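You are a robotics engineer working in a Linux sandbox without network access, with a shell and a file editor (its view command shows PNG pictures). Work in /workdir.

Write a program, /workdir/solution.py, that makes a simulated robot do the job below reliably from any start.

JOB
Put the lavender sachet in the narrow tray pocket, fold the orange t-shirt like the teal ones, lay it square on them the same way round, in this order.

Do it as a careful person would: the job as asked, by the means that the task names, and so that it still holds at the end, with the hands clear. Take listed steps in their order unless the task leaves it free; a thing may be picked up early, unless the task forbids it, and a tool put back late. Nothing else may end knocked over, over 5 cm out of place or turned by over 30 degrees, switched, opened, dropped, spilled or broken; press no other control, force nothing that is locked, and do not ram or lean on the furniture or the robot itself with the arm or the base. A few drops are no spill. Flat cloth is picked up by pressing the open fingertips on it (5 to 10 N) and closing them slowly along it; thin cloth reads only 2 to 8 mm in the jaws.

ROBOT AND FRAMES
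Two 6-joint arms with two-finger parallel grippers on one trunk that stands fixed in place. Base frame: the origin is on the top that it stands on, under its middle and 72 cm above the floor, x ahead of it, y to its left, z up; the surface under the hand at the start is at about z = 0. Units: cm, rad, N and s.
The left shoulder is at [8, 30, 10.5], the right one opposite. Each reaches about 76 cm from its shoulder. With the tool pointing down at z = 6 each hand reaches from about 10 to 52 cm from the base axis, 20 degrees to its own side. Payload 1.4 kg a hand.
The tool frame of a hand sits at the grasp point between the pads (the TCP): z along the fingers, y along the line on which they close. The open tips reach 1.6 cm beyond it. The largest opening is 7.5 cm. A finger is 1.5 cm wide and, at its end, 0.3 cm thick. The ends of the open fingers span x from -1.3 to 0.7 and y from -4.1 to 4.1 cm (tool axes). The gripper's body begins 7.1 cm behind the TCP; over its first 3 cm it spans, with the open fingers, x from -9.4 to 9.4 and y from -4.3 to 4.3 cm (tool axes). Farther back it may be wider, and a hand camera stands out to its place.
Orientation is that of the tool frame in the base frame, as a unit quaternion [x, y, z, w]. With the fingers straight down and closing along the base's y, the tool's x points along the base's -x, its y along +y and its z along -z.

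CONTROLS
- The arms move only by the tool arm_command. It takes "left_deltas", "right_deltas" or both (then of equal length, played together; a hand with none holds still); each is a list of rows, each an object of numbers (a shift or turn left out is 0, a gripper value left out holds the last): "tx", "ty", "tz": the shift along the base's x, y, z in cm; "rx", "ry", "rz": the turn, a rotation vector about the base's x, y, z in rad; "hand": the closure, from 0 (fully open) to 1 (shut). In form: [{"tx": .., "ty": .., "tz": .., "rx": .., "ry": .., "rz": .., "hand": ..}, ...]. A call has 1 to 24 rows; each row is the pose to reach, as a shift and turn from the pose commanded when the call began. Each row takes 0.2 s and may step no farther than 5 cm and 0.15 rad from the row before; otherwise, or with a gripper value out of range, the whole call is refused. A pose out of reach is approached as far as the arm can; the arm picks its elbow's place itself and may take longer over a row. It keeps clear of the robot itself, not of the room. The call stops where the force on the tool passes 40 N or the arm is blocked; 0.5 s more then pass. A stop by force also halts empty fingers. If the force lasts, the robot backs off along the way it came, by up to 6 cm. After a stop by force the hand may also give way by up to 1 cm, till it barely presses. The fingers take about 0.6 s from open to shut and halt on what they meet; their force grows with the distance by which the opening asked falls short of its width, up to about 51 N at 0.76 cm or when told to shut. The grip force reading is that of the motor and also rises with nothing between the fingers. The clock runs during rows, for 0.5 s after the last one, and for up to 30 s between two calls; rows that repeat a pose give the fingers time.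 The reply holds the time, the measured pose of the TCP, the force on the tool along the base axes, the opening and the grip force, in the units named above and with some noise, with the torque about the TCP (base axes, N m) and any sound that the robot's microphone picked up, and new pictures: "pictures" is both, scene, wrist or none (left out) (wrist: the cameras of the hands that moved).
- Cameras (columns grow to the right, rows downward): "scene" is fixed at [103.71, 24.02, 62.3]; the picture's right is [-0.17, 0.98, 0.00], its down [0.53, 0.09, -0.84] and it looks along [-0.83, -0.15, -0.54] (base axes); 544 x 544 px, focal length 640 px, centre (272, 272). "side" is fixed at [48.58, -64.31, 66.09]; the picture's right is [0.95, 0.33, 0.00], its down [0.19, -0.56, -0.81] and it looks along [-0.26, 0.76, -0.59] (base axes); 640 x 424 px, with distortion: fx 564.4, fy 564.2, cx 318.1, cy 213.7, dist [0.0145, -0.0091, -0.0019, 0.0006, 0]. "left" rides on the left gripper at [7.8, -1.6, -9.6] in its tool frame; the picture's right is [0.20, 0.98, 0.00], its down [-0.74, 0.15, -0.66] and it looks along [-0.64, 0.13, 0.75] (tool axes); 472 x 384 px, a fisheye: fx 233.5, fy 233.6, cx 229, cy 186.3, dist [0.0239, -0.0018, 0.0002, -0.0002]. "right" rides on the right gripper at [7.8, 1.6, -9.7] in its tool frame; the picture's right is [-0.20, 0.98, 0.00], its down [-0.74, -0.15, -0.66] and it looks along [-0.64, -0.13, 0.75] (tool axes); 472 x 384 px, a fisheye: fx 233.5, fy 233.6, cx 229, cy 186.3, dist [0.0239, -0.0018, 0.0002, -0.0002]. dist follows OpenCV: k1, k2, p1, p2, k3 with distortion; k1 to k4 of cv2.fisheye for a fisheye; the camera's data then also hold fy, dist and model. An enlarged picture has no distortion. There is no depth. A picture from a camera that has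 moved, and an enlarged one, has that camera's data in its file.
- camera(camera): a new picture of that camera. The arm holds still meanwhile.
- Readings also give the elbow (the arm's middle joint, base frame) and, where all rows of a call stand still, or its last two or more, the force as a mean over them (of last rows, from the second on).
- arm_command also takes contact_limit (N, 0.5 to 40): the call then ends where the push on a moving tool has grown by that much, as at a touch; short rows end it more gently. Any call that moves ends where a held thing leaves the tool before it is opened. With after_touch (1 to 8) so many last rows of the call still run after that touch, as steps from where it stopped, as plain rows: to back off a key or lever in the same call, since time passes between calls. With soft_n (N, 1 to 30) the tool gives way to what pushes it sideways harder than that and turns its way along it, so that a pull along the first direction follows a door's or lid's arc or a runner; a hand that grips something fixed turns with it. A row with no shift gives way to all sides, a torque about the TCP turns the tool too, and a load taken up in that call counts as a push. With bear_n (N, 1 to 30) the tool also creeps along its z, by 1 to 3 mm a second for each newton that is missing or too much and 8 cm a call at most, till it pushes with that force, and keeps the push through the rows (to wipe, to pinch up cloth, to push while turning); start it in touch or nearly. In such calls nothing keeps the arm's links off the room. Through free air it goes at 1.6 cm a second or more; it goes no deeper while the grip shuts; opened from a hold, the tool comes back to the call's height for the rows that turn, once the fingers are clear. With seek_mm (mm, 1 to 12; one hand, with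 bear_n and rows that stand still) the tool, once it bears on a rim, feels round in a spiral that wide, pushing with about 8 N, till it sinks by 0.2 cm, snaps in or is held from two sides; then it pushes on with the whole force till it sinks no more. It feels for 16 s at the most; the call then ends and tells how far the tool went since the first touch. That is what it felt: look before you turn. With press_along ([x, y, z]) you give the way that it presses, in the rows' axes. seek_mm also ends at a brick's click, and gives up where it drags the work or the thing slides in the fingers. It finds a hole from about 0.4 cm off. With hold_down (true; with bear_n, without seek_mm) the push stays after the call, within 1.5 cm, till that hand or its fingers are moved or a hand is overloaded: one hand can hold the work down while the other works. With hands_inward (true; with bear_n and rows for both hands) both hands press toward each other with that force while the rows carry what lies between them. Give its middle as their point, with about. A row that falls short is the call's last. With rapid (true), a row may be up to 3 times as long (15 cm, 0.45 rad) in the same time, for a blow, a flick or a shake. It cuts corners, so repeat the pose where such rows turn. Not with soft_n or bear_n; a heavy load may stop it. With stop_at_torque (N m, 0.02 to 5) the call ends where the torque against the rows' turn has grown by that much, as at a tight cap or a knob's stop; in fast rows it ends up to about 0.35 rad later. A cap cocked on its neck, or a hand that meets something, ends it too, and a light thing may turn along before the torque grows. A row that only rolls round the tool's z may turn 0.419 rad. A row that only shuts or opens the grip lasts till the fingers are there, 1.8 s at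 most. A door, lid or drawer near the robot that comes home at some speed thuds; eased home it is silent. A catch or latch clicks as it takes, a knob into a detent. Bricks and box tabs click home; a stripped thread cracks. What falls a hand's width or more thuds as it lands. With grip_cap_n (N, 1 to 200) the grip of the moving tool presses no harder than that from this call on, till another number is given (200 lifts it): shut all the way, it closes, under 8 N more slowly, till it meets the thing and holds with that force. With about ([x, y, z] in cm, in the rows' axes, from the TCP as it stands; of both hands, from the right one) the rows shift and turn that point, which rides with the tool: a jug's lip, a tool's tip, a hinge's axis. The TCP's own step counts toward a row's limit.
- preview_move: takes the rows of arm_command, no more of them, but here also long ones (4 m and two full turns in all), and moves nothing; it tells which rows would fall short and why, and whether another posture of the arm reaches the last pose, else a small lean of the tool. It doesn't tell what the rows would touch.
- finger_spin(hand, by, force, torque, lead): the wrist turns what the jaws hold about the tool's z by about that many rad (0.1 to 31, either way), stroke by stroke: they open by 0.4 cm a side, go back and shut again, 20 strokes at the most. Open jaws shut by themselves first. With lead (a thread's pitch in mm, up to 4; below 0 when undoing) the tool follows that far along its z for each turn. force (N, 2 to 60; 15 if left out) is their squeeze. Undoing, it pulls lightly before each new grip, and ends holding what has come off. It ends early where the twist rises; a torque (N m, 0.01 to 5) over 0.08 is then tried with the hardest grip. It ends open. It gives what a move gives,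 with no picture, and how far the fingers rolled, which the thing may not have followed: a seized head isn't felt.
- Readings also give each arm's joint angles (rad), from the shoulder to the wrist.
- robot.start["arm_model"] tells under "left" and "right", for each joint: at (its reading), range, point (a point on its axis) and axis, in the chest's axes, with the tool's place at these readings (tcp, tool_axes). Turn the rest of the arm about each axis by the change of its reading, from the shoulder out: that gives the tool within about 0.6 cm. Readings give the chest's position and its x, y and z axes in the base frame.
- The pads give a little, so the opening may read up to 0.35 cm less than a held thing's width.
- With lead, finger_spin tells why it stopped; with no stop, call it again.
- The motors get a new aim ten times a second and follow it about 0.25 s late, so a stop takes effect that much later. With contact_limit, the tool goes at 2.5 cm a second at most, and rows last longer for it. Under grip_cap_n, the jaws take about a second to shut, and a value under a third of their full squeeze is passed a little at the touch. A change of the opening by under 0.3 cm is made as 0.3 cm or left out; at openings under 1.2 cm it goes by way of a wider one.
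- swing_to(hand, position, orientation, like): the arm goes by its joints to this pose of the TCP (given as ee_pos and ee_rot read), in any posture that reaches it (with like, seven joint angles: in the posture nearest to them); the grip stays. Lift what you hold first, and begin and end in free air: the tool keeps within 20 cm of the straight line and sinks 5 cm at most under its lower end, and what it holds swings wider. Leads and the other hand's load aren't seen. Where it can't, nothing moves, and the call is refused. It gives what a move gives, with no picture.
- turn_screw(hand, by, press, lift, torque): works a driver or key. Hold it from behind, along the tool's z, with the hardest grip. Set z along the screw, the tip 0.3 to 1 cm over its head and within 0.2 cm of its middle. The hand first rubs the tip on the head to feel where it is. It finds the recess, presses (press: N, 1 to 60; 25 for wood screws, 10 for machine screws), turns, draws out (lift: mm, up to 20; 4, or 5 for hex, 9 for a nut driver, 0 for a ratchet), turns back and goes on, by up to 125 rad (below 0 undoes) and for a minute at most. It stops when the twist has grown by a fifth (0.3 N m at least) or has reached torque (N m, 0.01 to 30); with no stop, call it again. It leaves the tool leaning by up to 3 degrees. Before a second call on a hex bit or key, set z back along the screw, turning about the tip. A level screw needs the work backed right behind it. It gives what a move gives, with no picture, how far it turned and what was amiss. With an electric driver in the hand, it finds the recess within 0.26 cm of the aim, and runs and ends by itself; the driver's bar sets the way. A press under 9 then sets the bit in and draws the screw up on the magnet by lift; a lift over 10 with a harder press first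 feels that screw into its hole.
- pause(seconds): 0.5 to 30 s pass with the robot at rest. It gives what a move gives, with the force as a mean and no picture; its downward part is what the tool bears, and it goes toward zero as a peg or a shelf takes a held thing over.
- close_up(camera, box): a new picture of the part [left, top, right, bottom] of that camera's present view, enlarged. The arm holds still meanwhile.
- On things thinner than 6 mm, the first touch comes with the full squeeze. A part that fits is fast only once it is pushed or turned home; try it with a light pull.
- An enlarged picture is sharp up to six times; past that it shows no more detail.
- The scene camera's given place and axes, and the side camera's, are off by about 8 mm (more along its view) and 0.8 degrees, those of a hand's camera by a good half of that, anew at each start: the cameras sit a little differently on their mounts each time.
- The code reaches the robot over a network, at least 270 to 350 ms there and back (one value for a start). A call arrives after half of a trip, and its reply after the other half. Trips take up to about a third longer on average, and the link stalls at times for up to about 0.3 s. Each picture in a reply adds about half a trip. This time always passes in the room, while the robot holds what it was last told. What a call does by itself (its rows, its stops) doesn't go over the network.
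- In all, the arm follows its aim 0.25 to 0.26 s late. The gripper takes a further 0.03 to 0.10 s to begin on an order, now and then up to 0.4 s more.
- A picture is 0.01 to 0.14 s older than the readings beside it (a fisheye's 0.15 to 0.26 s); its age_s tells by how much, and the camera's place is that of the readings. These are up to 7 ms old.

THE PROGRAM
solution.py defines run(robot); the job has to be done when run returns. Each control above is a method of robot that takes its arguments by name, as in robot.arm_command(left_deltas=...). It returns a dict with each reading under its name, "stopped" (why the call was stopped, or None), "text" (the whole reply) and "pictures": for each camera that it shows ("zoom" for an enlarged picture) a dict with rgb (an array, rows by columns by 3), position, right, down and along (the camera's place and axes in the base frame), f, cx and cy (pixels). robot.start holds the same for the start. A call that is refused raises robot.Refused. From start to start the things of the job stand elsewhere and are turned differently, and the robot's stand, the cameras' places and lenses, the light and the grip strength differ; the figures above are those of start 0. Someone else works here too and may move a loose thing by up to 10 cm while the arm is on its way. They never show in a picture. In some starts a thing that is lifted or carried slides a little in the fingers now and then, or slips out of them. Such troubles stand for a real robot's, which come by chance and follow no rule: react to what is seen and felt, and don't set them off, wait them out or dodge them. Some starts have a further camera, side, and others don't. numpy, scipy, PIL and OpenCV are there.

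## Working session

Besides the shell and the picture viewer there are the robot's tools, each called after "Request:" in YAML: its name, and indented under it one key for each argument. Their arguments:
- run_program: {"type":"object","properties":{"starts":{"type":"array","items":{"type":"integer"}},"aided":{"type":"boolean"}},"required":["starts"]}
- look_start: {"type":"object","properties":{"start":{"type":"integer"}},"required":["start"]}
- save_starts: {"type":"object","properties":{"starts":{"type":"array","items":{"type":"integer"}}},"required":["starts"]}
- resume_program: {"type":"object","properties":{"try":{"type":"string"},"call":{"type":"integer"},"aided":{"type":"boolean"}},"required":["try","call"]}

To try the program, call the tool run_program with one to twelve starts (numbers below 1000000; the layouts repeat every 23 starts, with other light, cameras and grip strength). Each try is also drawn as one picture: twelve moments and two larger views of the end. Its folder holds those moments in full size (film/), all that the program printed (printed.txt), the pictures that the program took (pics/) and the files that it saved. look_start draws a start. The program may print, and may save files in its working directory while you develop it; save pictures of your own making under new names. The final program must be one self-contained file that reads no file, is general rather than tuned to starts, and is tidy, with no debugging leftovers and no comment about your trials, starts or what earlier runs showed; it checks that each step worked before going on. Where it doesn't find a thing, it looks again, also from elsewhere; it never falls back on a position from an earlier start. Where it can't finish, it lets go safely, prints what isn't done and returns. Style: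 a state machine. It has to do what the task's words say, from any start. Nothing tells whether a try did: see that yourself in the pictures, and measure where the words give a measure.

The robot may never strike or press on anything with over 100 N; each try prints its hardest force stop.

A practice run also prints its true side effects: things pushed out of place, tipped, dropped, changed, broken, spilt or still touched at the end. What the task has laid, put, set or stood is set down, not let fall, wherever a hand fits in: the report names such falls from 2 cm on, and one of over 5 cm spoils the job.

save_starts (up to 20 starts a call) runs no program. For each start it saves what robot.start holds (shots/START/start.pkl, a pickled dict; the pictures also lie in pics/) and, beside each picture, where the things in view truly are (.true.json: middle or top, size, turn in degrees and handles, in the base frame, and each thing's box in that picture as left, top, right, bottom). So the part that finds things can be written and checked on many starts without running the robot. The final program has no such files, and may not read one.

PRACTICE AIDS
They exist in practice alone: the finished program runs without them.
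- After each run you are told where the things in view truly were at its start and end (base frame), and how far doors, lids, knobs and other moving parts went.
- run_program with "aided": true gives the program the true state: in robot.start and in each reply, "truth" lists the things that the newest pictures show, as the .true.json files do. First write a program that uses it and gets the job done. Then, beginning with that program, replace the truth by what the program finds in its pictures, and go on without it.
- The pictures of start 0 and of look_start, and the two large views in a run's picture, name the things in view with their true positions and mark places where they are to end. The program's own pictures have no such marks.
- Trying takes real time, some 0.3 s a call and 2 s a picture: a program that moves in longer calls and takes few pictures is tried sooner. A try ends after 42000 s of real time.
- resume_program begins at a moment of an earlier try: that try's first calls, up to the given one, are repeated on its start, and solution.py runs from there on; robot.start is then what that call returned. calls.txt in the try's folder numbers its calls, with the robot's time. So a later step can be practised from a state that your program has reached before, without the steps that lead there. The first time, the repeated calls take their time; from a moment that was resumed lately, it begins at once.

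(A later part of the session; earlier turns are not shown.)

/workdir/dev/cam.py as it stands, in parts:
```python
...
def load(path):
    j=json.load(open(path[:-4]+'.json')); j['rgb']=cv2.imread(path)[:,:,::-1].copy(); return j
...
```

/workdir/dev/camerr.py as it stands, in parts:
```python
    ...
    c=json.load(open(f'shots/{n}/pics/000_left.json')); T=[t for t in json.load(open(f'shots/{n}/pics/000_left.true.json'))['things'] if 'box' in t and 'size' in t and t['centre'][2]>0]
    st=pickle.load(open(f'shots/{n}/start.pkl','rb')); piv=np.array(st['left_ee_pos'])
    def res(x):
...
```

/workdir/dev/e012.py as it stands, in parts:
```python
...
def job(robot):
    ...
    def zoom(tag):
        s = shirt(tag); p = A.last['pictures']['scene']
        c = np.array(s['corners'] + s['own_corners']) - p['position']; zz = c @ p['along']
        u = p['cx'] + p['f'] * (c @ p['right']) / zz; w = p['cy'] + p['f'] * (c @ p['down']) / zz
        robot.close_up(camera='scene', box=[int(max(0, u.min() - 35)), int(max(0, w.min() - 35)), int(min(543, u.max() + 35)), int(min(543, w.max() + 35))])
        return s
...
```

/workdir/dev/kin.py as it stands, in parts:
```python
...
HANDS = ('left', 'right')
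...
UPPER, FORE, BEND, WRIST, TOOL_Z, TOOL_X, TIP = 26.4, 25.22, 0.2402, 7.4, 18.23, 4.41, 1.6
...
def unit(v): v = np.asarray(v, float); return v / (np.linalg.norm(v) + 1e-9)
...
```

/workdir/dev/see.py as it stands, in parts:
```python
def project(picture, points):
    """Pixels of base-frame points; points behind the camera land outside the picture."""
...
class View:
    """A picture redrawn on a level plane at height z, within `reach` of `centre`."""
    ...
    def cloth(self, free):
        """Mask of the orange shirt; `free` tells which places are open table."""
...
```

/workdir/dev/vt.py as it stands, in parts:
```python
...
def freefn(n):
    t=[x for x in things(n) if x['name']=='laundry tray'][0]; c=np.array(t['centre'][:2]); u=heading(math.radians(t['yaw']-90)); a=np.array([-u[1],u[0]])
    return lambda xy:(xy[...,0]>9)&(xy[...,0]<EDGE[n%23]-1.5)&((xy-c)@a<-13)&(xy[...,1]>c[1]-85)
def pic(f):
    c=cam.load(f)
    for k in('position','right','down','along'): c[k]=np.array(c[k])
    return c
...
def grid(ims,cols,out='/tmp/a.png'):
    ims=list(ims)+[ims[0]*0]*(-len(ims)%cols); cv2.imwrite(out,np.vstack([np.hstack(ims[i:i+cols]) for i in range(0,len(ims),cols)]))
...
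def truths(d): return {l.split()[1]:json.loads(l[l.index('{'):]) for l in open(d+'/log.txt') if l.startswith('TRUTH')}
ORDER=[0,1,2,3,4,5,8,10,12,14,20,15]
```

View /tmp/a.png

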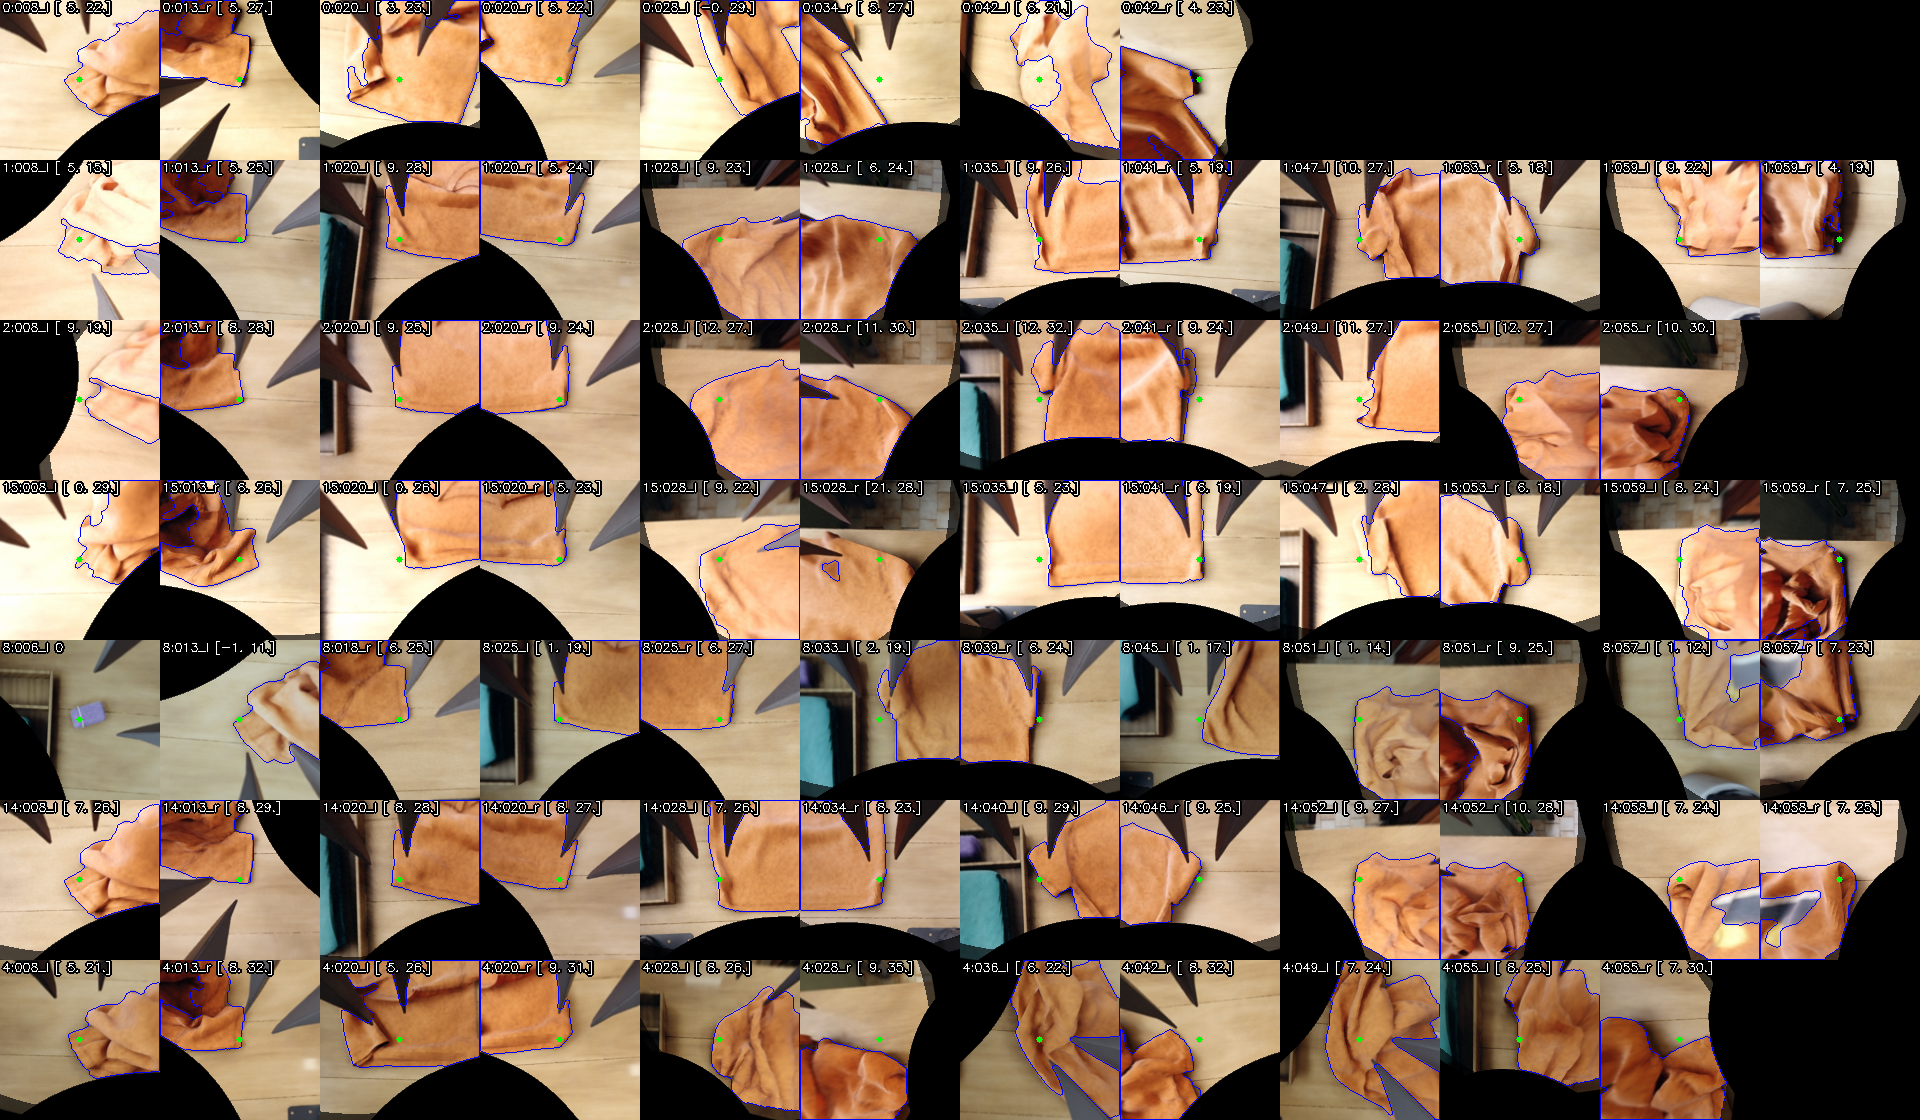

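```bash
cd /workdir && cat > /tmp/t.py <<'E'
exec(open('/workdir/dev/vt.py').read())
import pickle
ims=[]
for n in ORDER:
    d=f'runs/013_start{n}'; T=truths(d); z=sorted(glob.glob(d+'/pics/*_zoom.png')); k=[int(f.split('/')[-1][:3]) for f in z]
    st=pickle.load(open(f'shots/{n}/start.pkl','rb')); out=f'{n:2d}'
    for h in HANDS:
        # camera in the tool frame
        R0=Rot.from_quat(st[h+'_ee_rot']).as_matrix(); c0=st['pictures'][h]; C=R0.T@np.array([c0['right'],c0['down'],c0['along']]).T; o=R0.T@(np.array(c0['position'])-st[h+'_ee_pos'])
        def pose(c):
            R=np.array([c['right'],c['down'],c['along']]).T@C.T; return c['position']-R@o+TIP*R[:,2],R
        out+=' | '+h[0]
        for tag,kk,i in (('one',k[0]+1,3),('spread',k[1]+1,1 if h=='left' else 0)):
            f=f'{d}/pics/{kk:03d}_{h}.png'
            if not os.path.exists(f): continue
            c=pic(f); p,R=pose(c); t=np.array(T[tag]['own_corners'][i]); v=View(c,p,16); m=v.cloth(freefn(n))
            dirn=unit(t[:2]-p[:2]); P=v.xy[m]; P=P[np.linalg.norm(P-t[:2],axis=1)<5]; q=P[(P@dirn).argmax()]
            out+=f' {tag} err {np.round(q-t[:2],1)}'
        # finger tips at opening 4
        pr=project(c,np.array([p+R@[-.3,s*2.15,0] for s in (-1,1)])); x0,y0=pr.mean(0).astype(int)-[70,40]
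        im=cv2.resize(c['rgb'][y0:y0+80,x0:x0+140,::-1],None,fx=2.2,fy=2.2,interpolation=cv2.INTER_CUBIC)
        for u in pr: cv2.circle(im,tuple(((u-[x0,y0]+.5)*2.2).astype(int).tolist()),2,(0,255,0),-1)
        cv2.putText(im,f'{n}{h[0]}',(2,14),0,.5,(255,0,0),1); ims.append(im)
    print(out)
grid(ims,6)
E
python /tmp/t.py
```

```text
 0 | l spread err [-2.2  4.5] | r one err [-0.4  0.1] spread err [ 0.5 -0.7]
 1 | l spread err [-0.5  1.5] | r one err [ 0.4 -0.4] spread err [ 0.5 -2. ]
 2 | l spread err [-0.2  0. ] | r one err [0.2 0.4] spread err [ 0.2 -0.1]
 3 | l spread err [0.5 0.1] | r one err [0.8 1.5] spread err [1.1 1.8]
 4 | l spread err [-3.5  3.5] | r one err [-0.9  0.4] spread err [-0.4  0.2]
 5 | l spread err [-2.1  4.5] | r one err [0.1 0.7] spread err [-0.1  2.5]
 8 | l spread err [ 0.6 -0. ] | r one err [ 0.6 -0.8] spread err [ 0.3 -0.8]
10 | l spread err [-0.2  0.1] | r one err [ 0.1 -0.1] spread err [ 0.9 -0. ]
12 | l spread err [0.5 0.5] | r one err [-0.4  1.3] spread err [-0.4  0.8]
14 | l spread err [-0.6  0.6] | r one err [ 0.3 -1.6] spread err [-0.1  0.1]
20 | l spread err [-0.5 -0.3] | r one err [ 0. -0.] spread err [-1.  -1.1]
15 | l spread err [-0.4 -2. ] | r one err [-0.9 -2.5] spread err [-0.4  0.4]
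```

View /tmp/a.png

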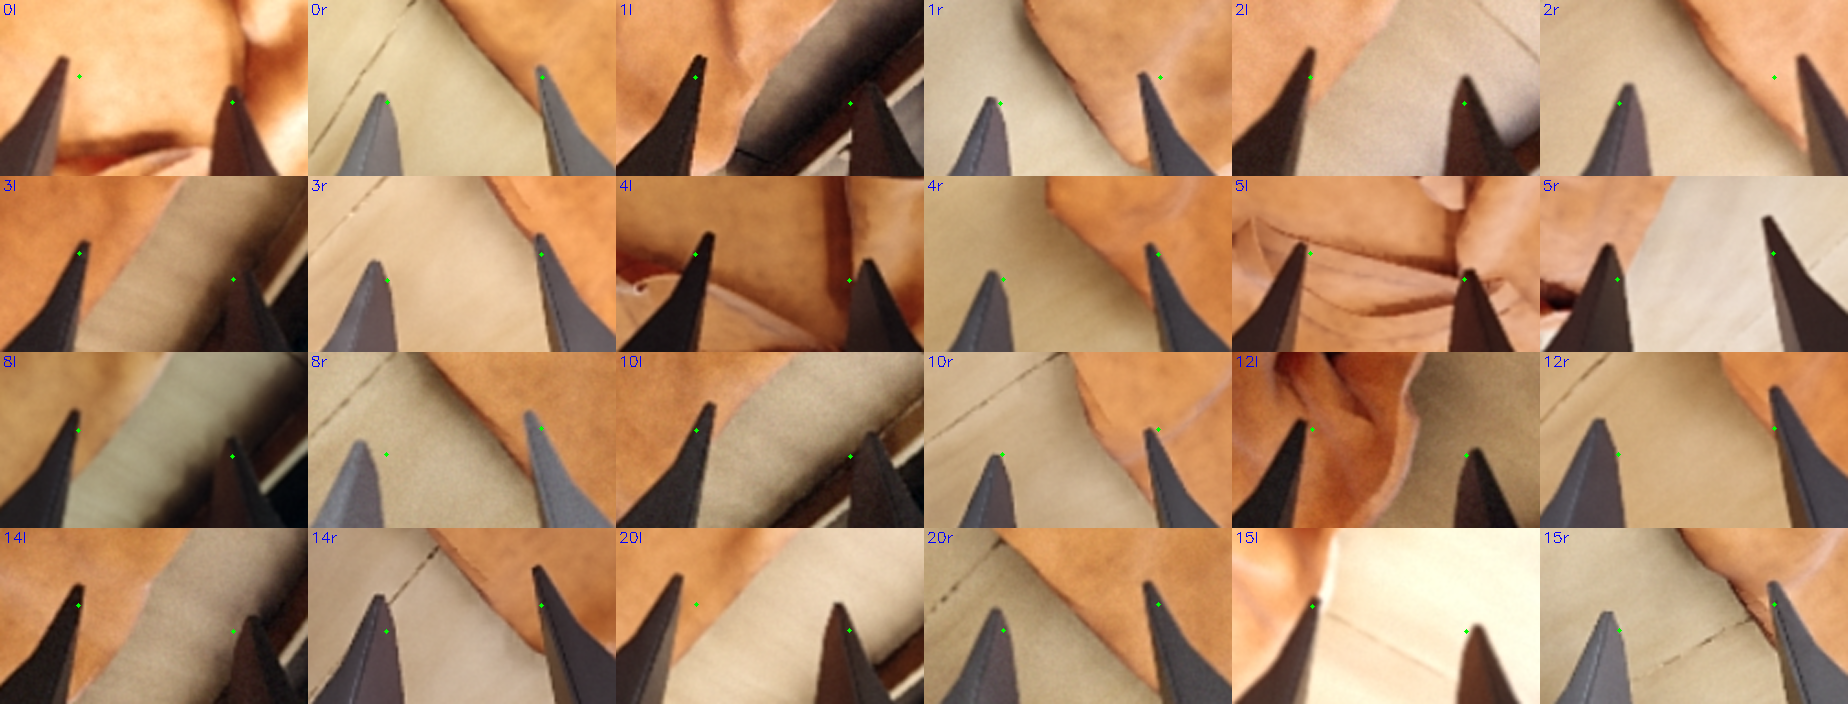

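```bash
cd /workdir && ls && ls dev runs | head -150
```

```text
dev
mont.py
pics
runs
sheet.py
shots
solution.py
start0
t_top.py
dev:
arms.py
cam.py
camerr.py
e008.py
e009.py
e010.py
e012.py
feas.py
fitcol.py
fitcol2.py
kin.py
lib0.py
lib1.py
mock0.py
mock1.py
probe2.py
see.py
topview.py
vt.py

runs:
003_start0
004_start0
005_start1
005_start12
005_start3
005_start4
006_start0
006_start1
006_start10
006_start11
006_start12
006_start14
006_start20
006_start3
006_start4
006_start5
006_start6
006_start8
007_start0
007_start23
008_start0
008_start15
008_start8
009_start11
009_start21
009_start7
010_start0
010_start1
010_start10
010_start11
010_start12
010_start14
010_start20
010_start3
010_start4
010_start5
010_start6
010_start8
011_start0
011_start1
011_start10
011_start11
011_start2
011_start3
011_start4
011_start5
011_start6
011_start7
011_start8
011_start9
012_start0
012_start1
012_start10
012_start12
012_start14
012_start15
012_start2
012_start20
012_start3
012_start4
012_start5
012_start8
013_start0
013_start1
013_start10
013_start12
013_start14
013_start15
013_start2
013_start20
013_start3
013_start4
013_start5
013_start8
```

```bash
cd /workdir && cat dev/kin.py dev/arms.py
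```

```text
import math, time, json, os
import numpy as np, cv2
from scipy import ndimage
from scipy.spatial.transform import Rotation as Rot

# Positions of a hand are those of its fingertips, TIP beyond the TCP.
HANDS = ('left', 'right')
SIDE = {'left': 1.0, 'right': -1.0}
OTHER = {'left': 'right', 'right': 'left'}
BASE = {'left': np.array([6.0, 30.0]), 'right': np.array([6.0, -30.0])}
UPPER, FORE, BEND, WRIST, TOOL_Z, TOOL_X, TIP = 26.4, 25.22, 0.2402, 7.4, 18.23, 4.41, 1.6
DOWN = np.diag([-1.0, 1.0, -1.0])
Q_LOW = np.array([-2.4, -1.45, 0.3, -1.49, -1.45, -2.0])
Q_HIGH = np.array([2.4, 2.0, 2.8, 1.49, 1.45, 2.0])

def wrap(a): return (a + math.pi) % (2 * math.pi) - math.pi
def unit(v): v = np.asarray(v, float); return v / (np.linalg.norm(v) + 1e-9)
def angle(v): return math.atan2(v[1], v[0])
def heading(a): return np.array([math.cos(a), math.sin(a)])
def at(xy, z): return np.array([xy[0], xy[1], z], float)
def azimuth(hand, p): return angle(np.asarray(p[:2]) - BASE[hand])
def turn(v): return cv2.Rodrigues(np.asarray(v, float))[0]
def turn_between(A, B): return Rot.from_matrix(B @ A.T).as_rotvec()
def lean(R, az, t): return turn([t * math.sin(az), -t * math.cos(az), 0.0]) @ R
def tool(yaw, t=0.0, az=None): return lean(turn([0, 0, yaw]) @ DOWN, yaw if az is None else az, t)
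def jaw(opening): return 1 - opening / 7.5

def joints(hand, p, R):
    """Joint angles for fingertip poses (any leading shape), and whether the arm can take them."""
    w = p - TOOL_Z * R[..., 2] - TOOL_X * R[..., 0]
    dx, dy, z = w[..., 0] - BASE[hand][0], w[..., 1] - BASE[hand][1], R[..., 2]
    yaw, radius = np.arctan2(dy, dx), np.hypot(dx, dy)
    c, s = np.cos(yaw), np.sin(yaw)
    side = np.arcsin(np.clip(c * z[..., 1] - s * z[..., 0], -1, 1))
    pitch = (np.arctan2(c * z[..., 0] + s * z[..., 1], z[..., 2]) + 1) % (2 * math.pi) - 1
    r, h = radius - WRIST * np.sin(pitch) - 2.0, w[..., 2] - WRIST * np.cos(pitch) - 10.5
    elbow = np.arccos(np.clip((r * r + h * h - UPPER ** 2 - FORE ** 2) / (2 * UPPER * FORE), -1, 1))
    shoulder = np.arctan2(r, h) - np.arctan2(FORE * np.sin(elbow), UPPER + FORE * np.cos(elbow))
    x0 = np.stack([np.cos(pitch) * c, np.cos(pitch) * s, -np.sin(pitch)], -1)
    roll = np.arctan2(-(x0 * R[..., 1]).sum(-1), (x0 * R[..., 0]).sum(-1))
    q = np.stack([yaw, shoulder, elbow, pitch - shoulder - elbow - BEND, side, roll], -1)
    return q, ((q > Q_LOW) & (q < Q_HIGH)).all(-1) & (radius > 3.0)

def link_frames(hand, p, R):
    """Origin and axes of turret, upper arm, forearm, wrist, knuckle and tool."""
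    q = joints(hand, p, R)[0]
    c, s, o = np.cos(q[..., 0]), np.sin(q[..., 0]), np.zeros_like(q[..., 0])
    out, left, up = np.stack([c, s, o], -1), np.stack([-s, c, o], -1), np.stack([o, o, o + 1], -1)
    def pitched(a):
        a = a[..., None]
        return np.stack([np.cos(a) * out - np.sin(a) * up, left, np.sin(a) * out + np.cos(a) * up], -1)
    F0, F1, F2 = pitched(o), pitched(q[..., 1]), pitched(q[..., 1] + q[..., 2])
    F3 = pitched(q[..., 1] + q[..., 2] + q[..., 3] + BEND)
    F4 = np.stack([F3[..., 0], np.cross(R[..., 2], F3[..., 0]), R[..., 2]], -1)
    p0 = at(BASE[hand], 10.5) + 0 * out
    p1 = p0 + 2 * out
    p2 = p1 + UPPER * F1[..., 2]
    p3 = p2 + FORE * F2[..., 2]
    p4 = p3 + WRIST * F3[..., 2]
    return np.stack([p0, p1, p2, p3, p4, p + 0 * out], -2), np.stack([F0, F1, F2, F3, F4, R + 0 * F0], -3)

# Spheres that cover an arm: link, place in the link's axes, radius. The last is the hand's camera.
SPHERES = np.array([
    (0, 0, 0, -8.5, 4.6), (0, 2.5, 0, 0.6, 4.7), (0, 7.9, 0, -4.1, 1.9),
    (1, 0, 0, 3.1, 5.1), (1, 0.6, 0, 8.7, 3.7), (1, 0, 0, 15, 3.6), (1, 0, 0, 20, 3.4), (1, 0, 0, 26.4, 4.3),
    (2, -4, 0, 5, 3.3), (2, -3, 0, 10, 3.3), (2, -2, 0, 15, 2.8), (2, -1, 0, 20, 2.6), (2, 0, 3, 25.2, 3), (2, 0, -3, 25.2, 3),
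    (3, -4, 0, 2.5, 2.8), (3, -4.7, 0, 7.4, 2.8), (3, -8.5, 0, 7.6, 3), (4, 0, 0, 0.5, 3), (4, 0, 0, 4.2, 2.8),
    (5, 0, 2.6, -1.4, 0.7), (5, 0, -2.6, -1.4, 0.7), (5, -2.4, 3, -4.6, 1.4), (5, -2.4, -3, -4.6, 1.4),
    (5, -7.6, 2.9, -9.8, 2.1), (5, -7.6, -2.9, -9.8, 2.1), (5, -1.2, 3.3, -9.4, 2), (5, -1.2, -3.3, -9.4, 2),
    (5, 3.7, -1.1, -14.3, 1.3), (5, 7.7, -1.7, -12, 1.8)])
LINK, RADIUS = SPHERES[:, 0].astype(int), SPHERES[:, 4]
BULK = np.arange(len(SPHERES)) >= len(SPHERES) - 6
_steps = [np.mgrid[-n:n + 1, -n:n + 1, -n:n + 1].reshape(3, -1).T * step for n, step in ((7, 0.035), (14, 0.11))]
_nudges = np.vstack([_steps[0], _steps[1][np.linalg.norm(_steps[1], axis=1) > 0.25]])
NUDGES = Rot.from_rotvec(_nudges[np.argsort(np.linalg.norm(_nudges, axis=1), kind='stable')]).as_matrix()

def spheres(hand, p, R):
    origin, axes = link_frames(hand, p, R)
    local = SPHERES[:, 1:4].copy()
    local[-2:, 1] *= SIDE[hand]
    return origin[..., LINK, :] + (axes[..., LINK, :, :] @ local[..., None])[..., 0]

def gap(a, b, of_a, of_b):
    d = np.linalg.norm(a[..., of_a, None, :] - b[..., None, of_b, :], axis=-1)
    return (d - RADIUS[of_a][:, None] - RADIUS[of_b]).min((-1, -2))

def gap_between_arms(left, right): return gap(spheres('left', *left), spheres('right', *right), LINK >= 0, LINK >= 0)

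class Space:
    """Tells which hand poses are within reach and clear of the robot, the table and the tray."""
    def __init__(self): self.blocks = []
    def height(self, xy):
        z = np.zeros(xy.shape[:-1])
        for centre, along, length, width, top in self.blocks:
            d = xy - centre
            inside = (abs(d @ along) < length / 2 + 1.5) & (abs(d @ [-along[1], along[0]]) < width / 2 + 1.5)
            z = np.maximum(z, top * inside)
        return z
    def allows(self, hand, p, R, margin=0.0, other=None):
        q, ok = joints(hand, p, R)
        ok = ok & ((q > Q_LOW + margin) & (q < Q_HIGH - margin)).all(-1)
        if ok.any():
            c = spheres(hand, np.broadcast_to(p, R.shape[:-1])[ok], R[ok])
            bulk = c[:, BULK]
            clear = gap(c, c, LINK == 5, np.arange(6)) > 1.3 + 15 * margin
            clear &= (np.linalg.norm(c[..., :2], axis=-1) - RADIUS > np.where(c[..., 2] - RADIUS < 10, 6.0, 3.5)).all(-1)
            clear &= (bulk[..., 2] - RADIUS[BULK] > self.height(bulk[..., :2]) + 0.3).all(-1)
            if other is not None:
                clear &= gap(c, other[ok] if other.ndim == 3 else other, LINK >= 0, LINK >= 0) > 1.2 + 15 * margin
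            ok[ok] = clear
        return ok
    def fit(self, hand, p, R, margin=0.0, other=None):
        """An allowed orientation near R: leant outward if that helps, else turned any way."""
        az = azimuth(hand, p)
        leant = Rot.from_rotvec(np.arange(0, 2.2, 0.025)[:, None] * [math.sin(az), -math.cos(az), 0]).as_matrix() @ R
        q, ok = joints(hand, p, leant)
        arm_ok = ((q > Q_LOW + margin) & (q < Q_HIGH - margin))[:, 1:4].all(-1)
        R = leant[arm_ok.argmax()]
        for a, b in ((0, 1), (1, 100), (100, 500), (500, 1500), (1500, 3500), (3500, 7000), (7000, 12000)):
            ok = self.allows(hand, p, NUDGES[a:b] @ R, margin, other)
            if ok.any(): return NUDGES[a + ok.argmax()] @ R
        raise Trouble(f'the {hand} hand cannot reach {np.round(p, 1)}')
    def grasp(self, hand, xy, closing, tilt=0.0, z=0.0, other=None):
        """Orientation with level fingertips that closes as nearly along `closing` as the arm allows."""
        swerve, half, t = (v.ravel() for v in np.meshgrid(np.arange(-1.2, 1.21, 0.08), (-1, 1), np.arange(0, 0.81, 0.08)))
        yaw = closing + swerve + half * math.pi / 2
        R = Rot.from_euler('ZY', np.c_[yaw, -t]).as_matrix() @ DOWN
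        cost = abs(swerve) + np.where(t < tilt, 3, 0.8) * abs(t - tilt) + 0.1 * abs(wrap(yaw - azimuth(hand, xy)))
        for i in np.array_split(np.argsort(cost), [20, 120]):
            ok = self.allows(hand, at(xy, z - 1.1), R[i], 0.03, other) & self.allows(hand, at(xy, z + 2.0), R[i], 0.03, other)
            if ok.any(): return R[i[ok.argmax()]]
        raise Trouble(f'the {hand} hand cannot grasp at {np.round(xy, 1)}')

class Trouble(Exception): pass
class Slipped(Trouble): pass

_log = None
def log(*a):
    global _log
    if _log is None: _log = open('log.txt', 'w')
    print(*a, file=_log, flush=True)
def start_no(): return int(os.getcwd().split('start')[-1].split('_')[0])

def to(p=None, R=None, jaws=None, rows=1): return p, R, jaws, rows

class Arms:
    def __init__(self, robot):
        self.robot, self.last, self.space = robot, dict(robot.start), Space()
        self.aim = {h: self.pose(h) for h in HANDS}
        self.jaws = {h: 7.5 for h in HANDS}
    def pose(self, h):
        R = Rot.from_quat(self.last[h + '_ee_rot']).as_matrix()
        return np.array(self.last[h + '_ee_pos'], float) + TIP * R[:, 2], R
    def width(self, h): return self.last[h + '_grip_width']
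    def settle(self, poses, margin):
        """Makes rows of poses feasible; the arm that reaches less far gives way to the other."""
        order = sorted(poses, key=lambda h: -np.linalg.norm(poses[h][0][-1, :2] - BASE[h]))
        second = OTHER[order[0]]
        other = spheres(second, *poses.get(second, self.aim[second]))
        if second in poses: other[:, 5:, 2] = 1000.0
        for h in order:
            ps, Rs = poses[h]
            for i in np.nonzero(~self.space.allows(h, ps, Rs, margin, other))[0]:
                Rs[i] = self.space.fit(h, ps[i], Rs[i], margin, other[i] if other.ndim == 3 else other)
            other = spheres(h, ps, Rs)
    def plan(self, steps, stride):
        hands = [h for h in HANDS if any(h in s for s in steps)]
        rows = {h: [(*self.aim[h], self.jaws[h])] for h in hands}
        for step in steps:
            start = {h: rows[h][-1] for h in hands}
            goal = {h: [a if b is None else b for a, b in zip((*start[h], 1), step.get(h, to()))] for h in hands}
            ends = {h: (np.array([goal[h][0]], float), np.array([goal[h][1]])) for h in hands}
            self.settle(ends, 0.02)
            shift = {h: ends[h][0][0] - start[h][0] for h in hands}
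            spin = {h: turn_between(start[h][1], ends[h][1][0]) for h in hands}
            n = max(math.ceil(max(goal[h][3], np.linalg.norm(shift[h]) / stride, np.linalg.norm(spin[h]) / 0.14)) for h in hands)
            f = np.arange(1, n + 1)[:, None] / n
            line = {h: (start[h][0] + f * shift[h], Rot.from_rotvec(f * spin[h]).as_matrix() @ start[h][1]) for h in hands}
            self.settle(line, 0.0)
            for h in hands: rows[h] += zip(*line[h], start[h][2] + f[:, 0] * (goal[h][2] - start[h][2]))
        out = {h: [] for h in hands}
        for i in range(1, len(rows[hands[0]])):
            turns = {h: turn_between(rows[h][i - 1][1], rows[h][i][1]) for h in hands}
            n = max(math.ceil(np.linalg.norm(v) / 0.148) for v in turns.values()) or 1
            for h in hands:
                (p0, R0, j0), (p1, _, j1) = rows[h][i - 1], rows[h][i]
                out[h] += [(p0 + (p1 - p0) * k / n, turn(turns[h] * k / n) @ R0, j0 + (j1 - j0) * k / n) for k in range(1, n + 1)]
        return out
    def clearance(self, rows):
        poses = [tuple(np.array([r[k] for r in rows[h]]) for k in (0, 1)) if h in rows else self.aim[h] for h in HANDS]
        return gap_between_arms(*poses)
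    def send(self, rows, **options):
        args = {}
        for h, poses in rows.items():
            p0, R0 = self.aim[h]
            values = [(*(p - TIP * R[:, 2] - p0 + TIP * R0[:, 2]), *turn_between(R0, R), np.clip(jaw(jaws), 0, 1)) for p, R, jaws in poses]
            args[h + '_deltas'] = [dict(zip(('tx', 'ty', 'tz', 'rx', 'ry', 'rz', 'hand'), map(float, v))) for v in values]
        t = time.time(); g = self.clearance(rows).min()
        r = self.robot.arm_command(**args, **options)
        self.last.update(r)
        off = bool(r['stopped']) or 'out of reach' in r['text']
        for h, poses in rows.items():
            self.jaws[h] = poses[-1][2]
            self.aim[h] = self.pose(h) if off else poses[-1][:2]
        msg = ' '.join(f"{h[0]} cmd{np.round(rs[-1][0],1)} at{np.round(self.pose(h)[0],1)} Fz{r[h+'_force'][2]} w{r[h+'_grip_width']}" for h, rs in rows.items())
        extra = [l for l in r['text'].split('\n') if l and not l.startswith(('time_s', 'left_', 'right_', 'chest', 'left joints allow', 'right joints allow'))]
        log(f"[{r['time_s']:.1f} real {time.time()-t:.0f}] n{len(poses)} gap{g:.1f} {msg} {extra or ''}")
        return off
    def move(self, *steps, stride=4.7, pictures=None, **options):
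        rows = self.plan(steps, stride)
        total = len(next(iter(rows.values())))
        for i in range(0, total, 24):
            more = {'pictures': pictures} if pictures and i + 24 >= total else {}
            if self.send({h: rows[h][i:i + 24] for h in rows}, **options, **more):
                raise Trouble(self.last['stopped'] or 'fell short')
```

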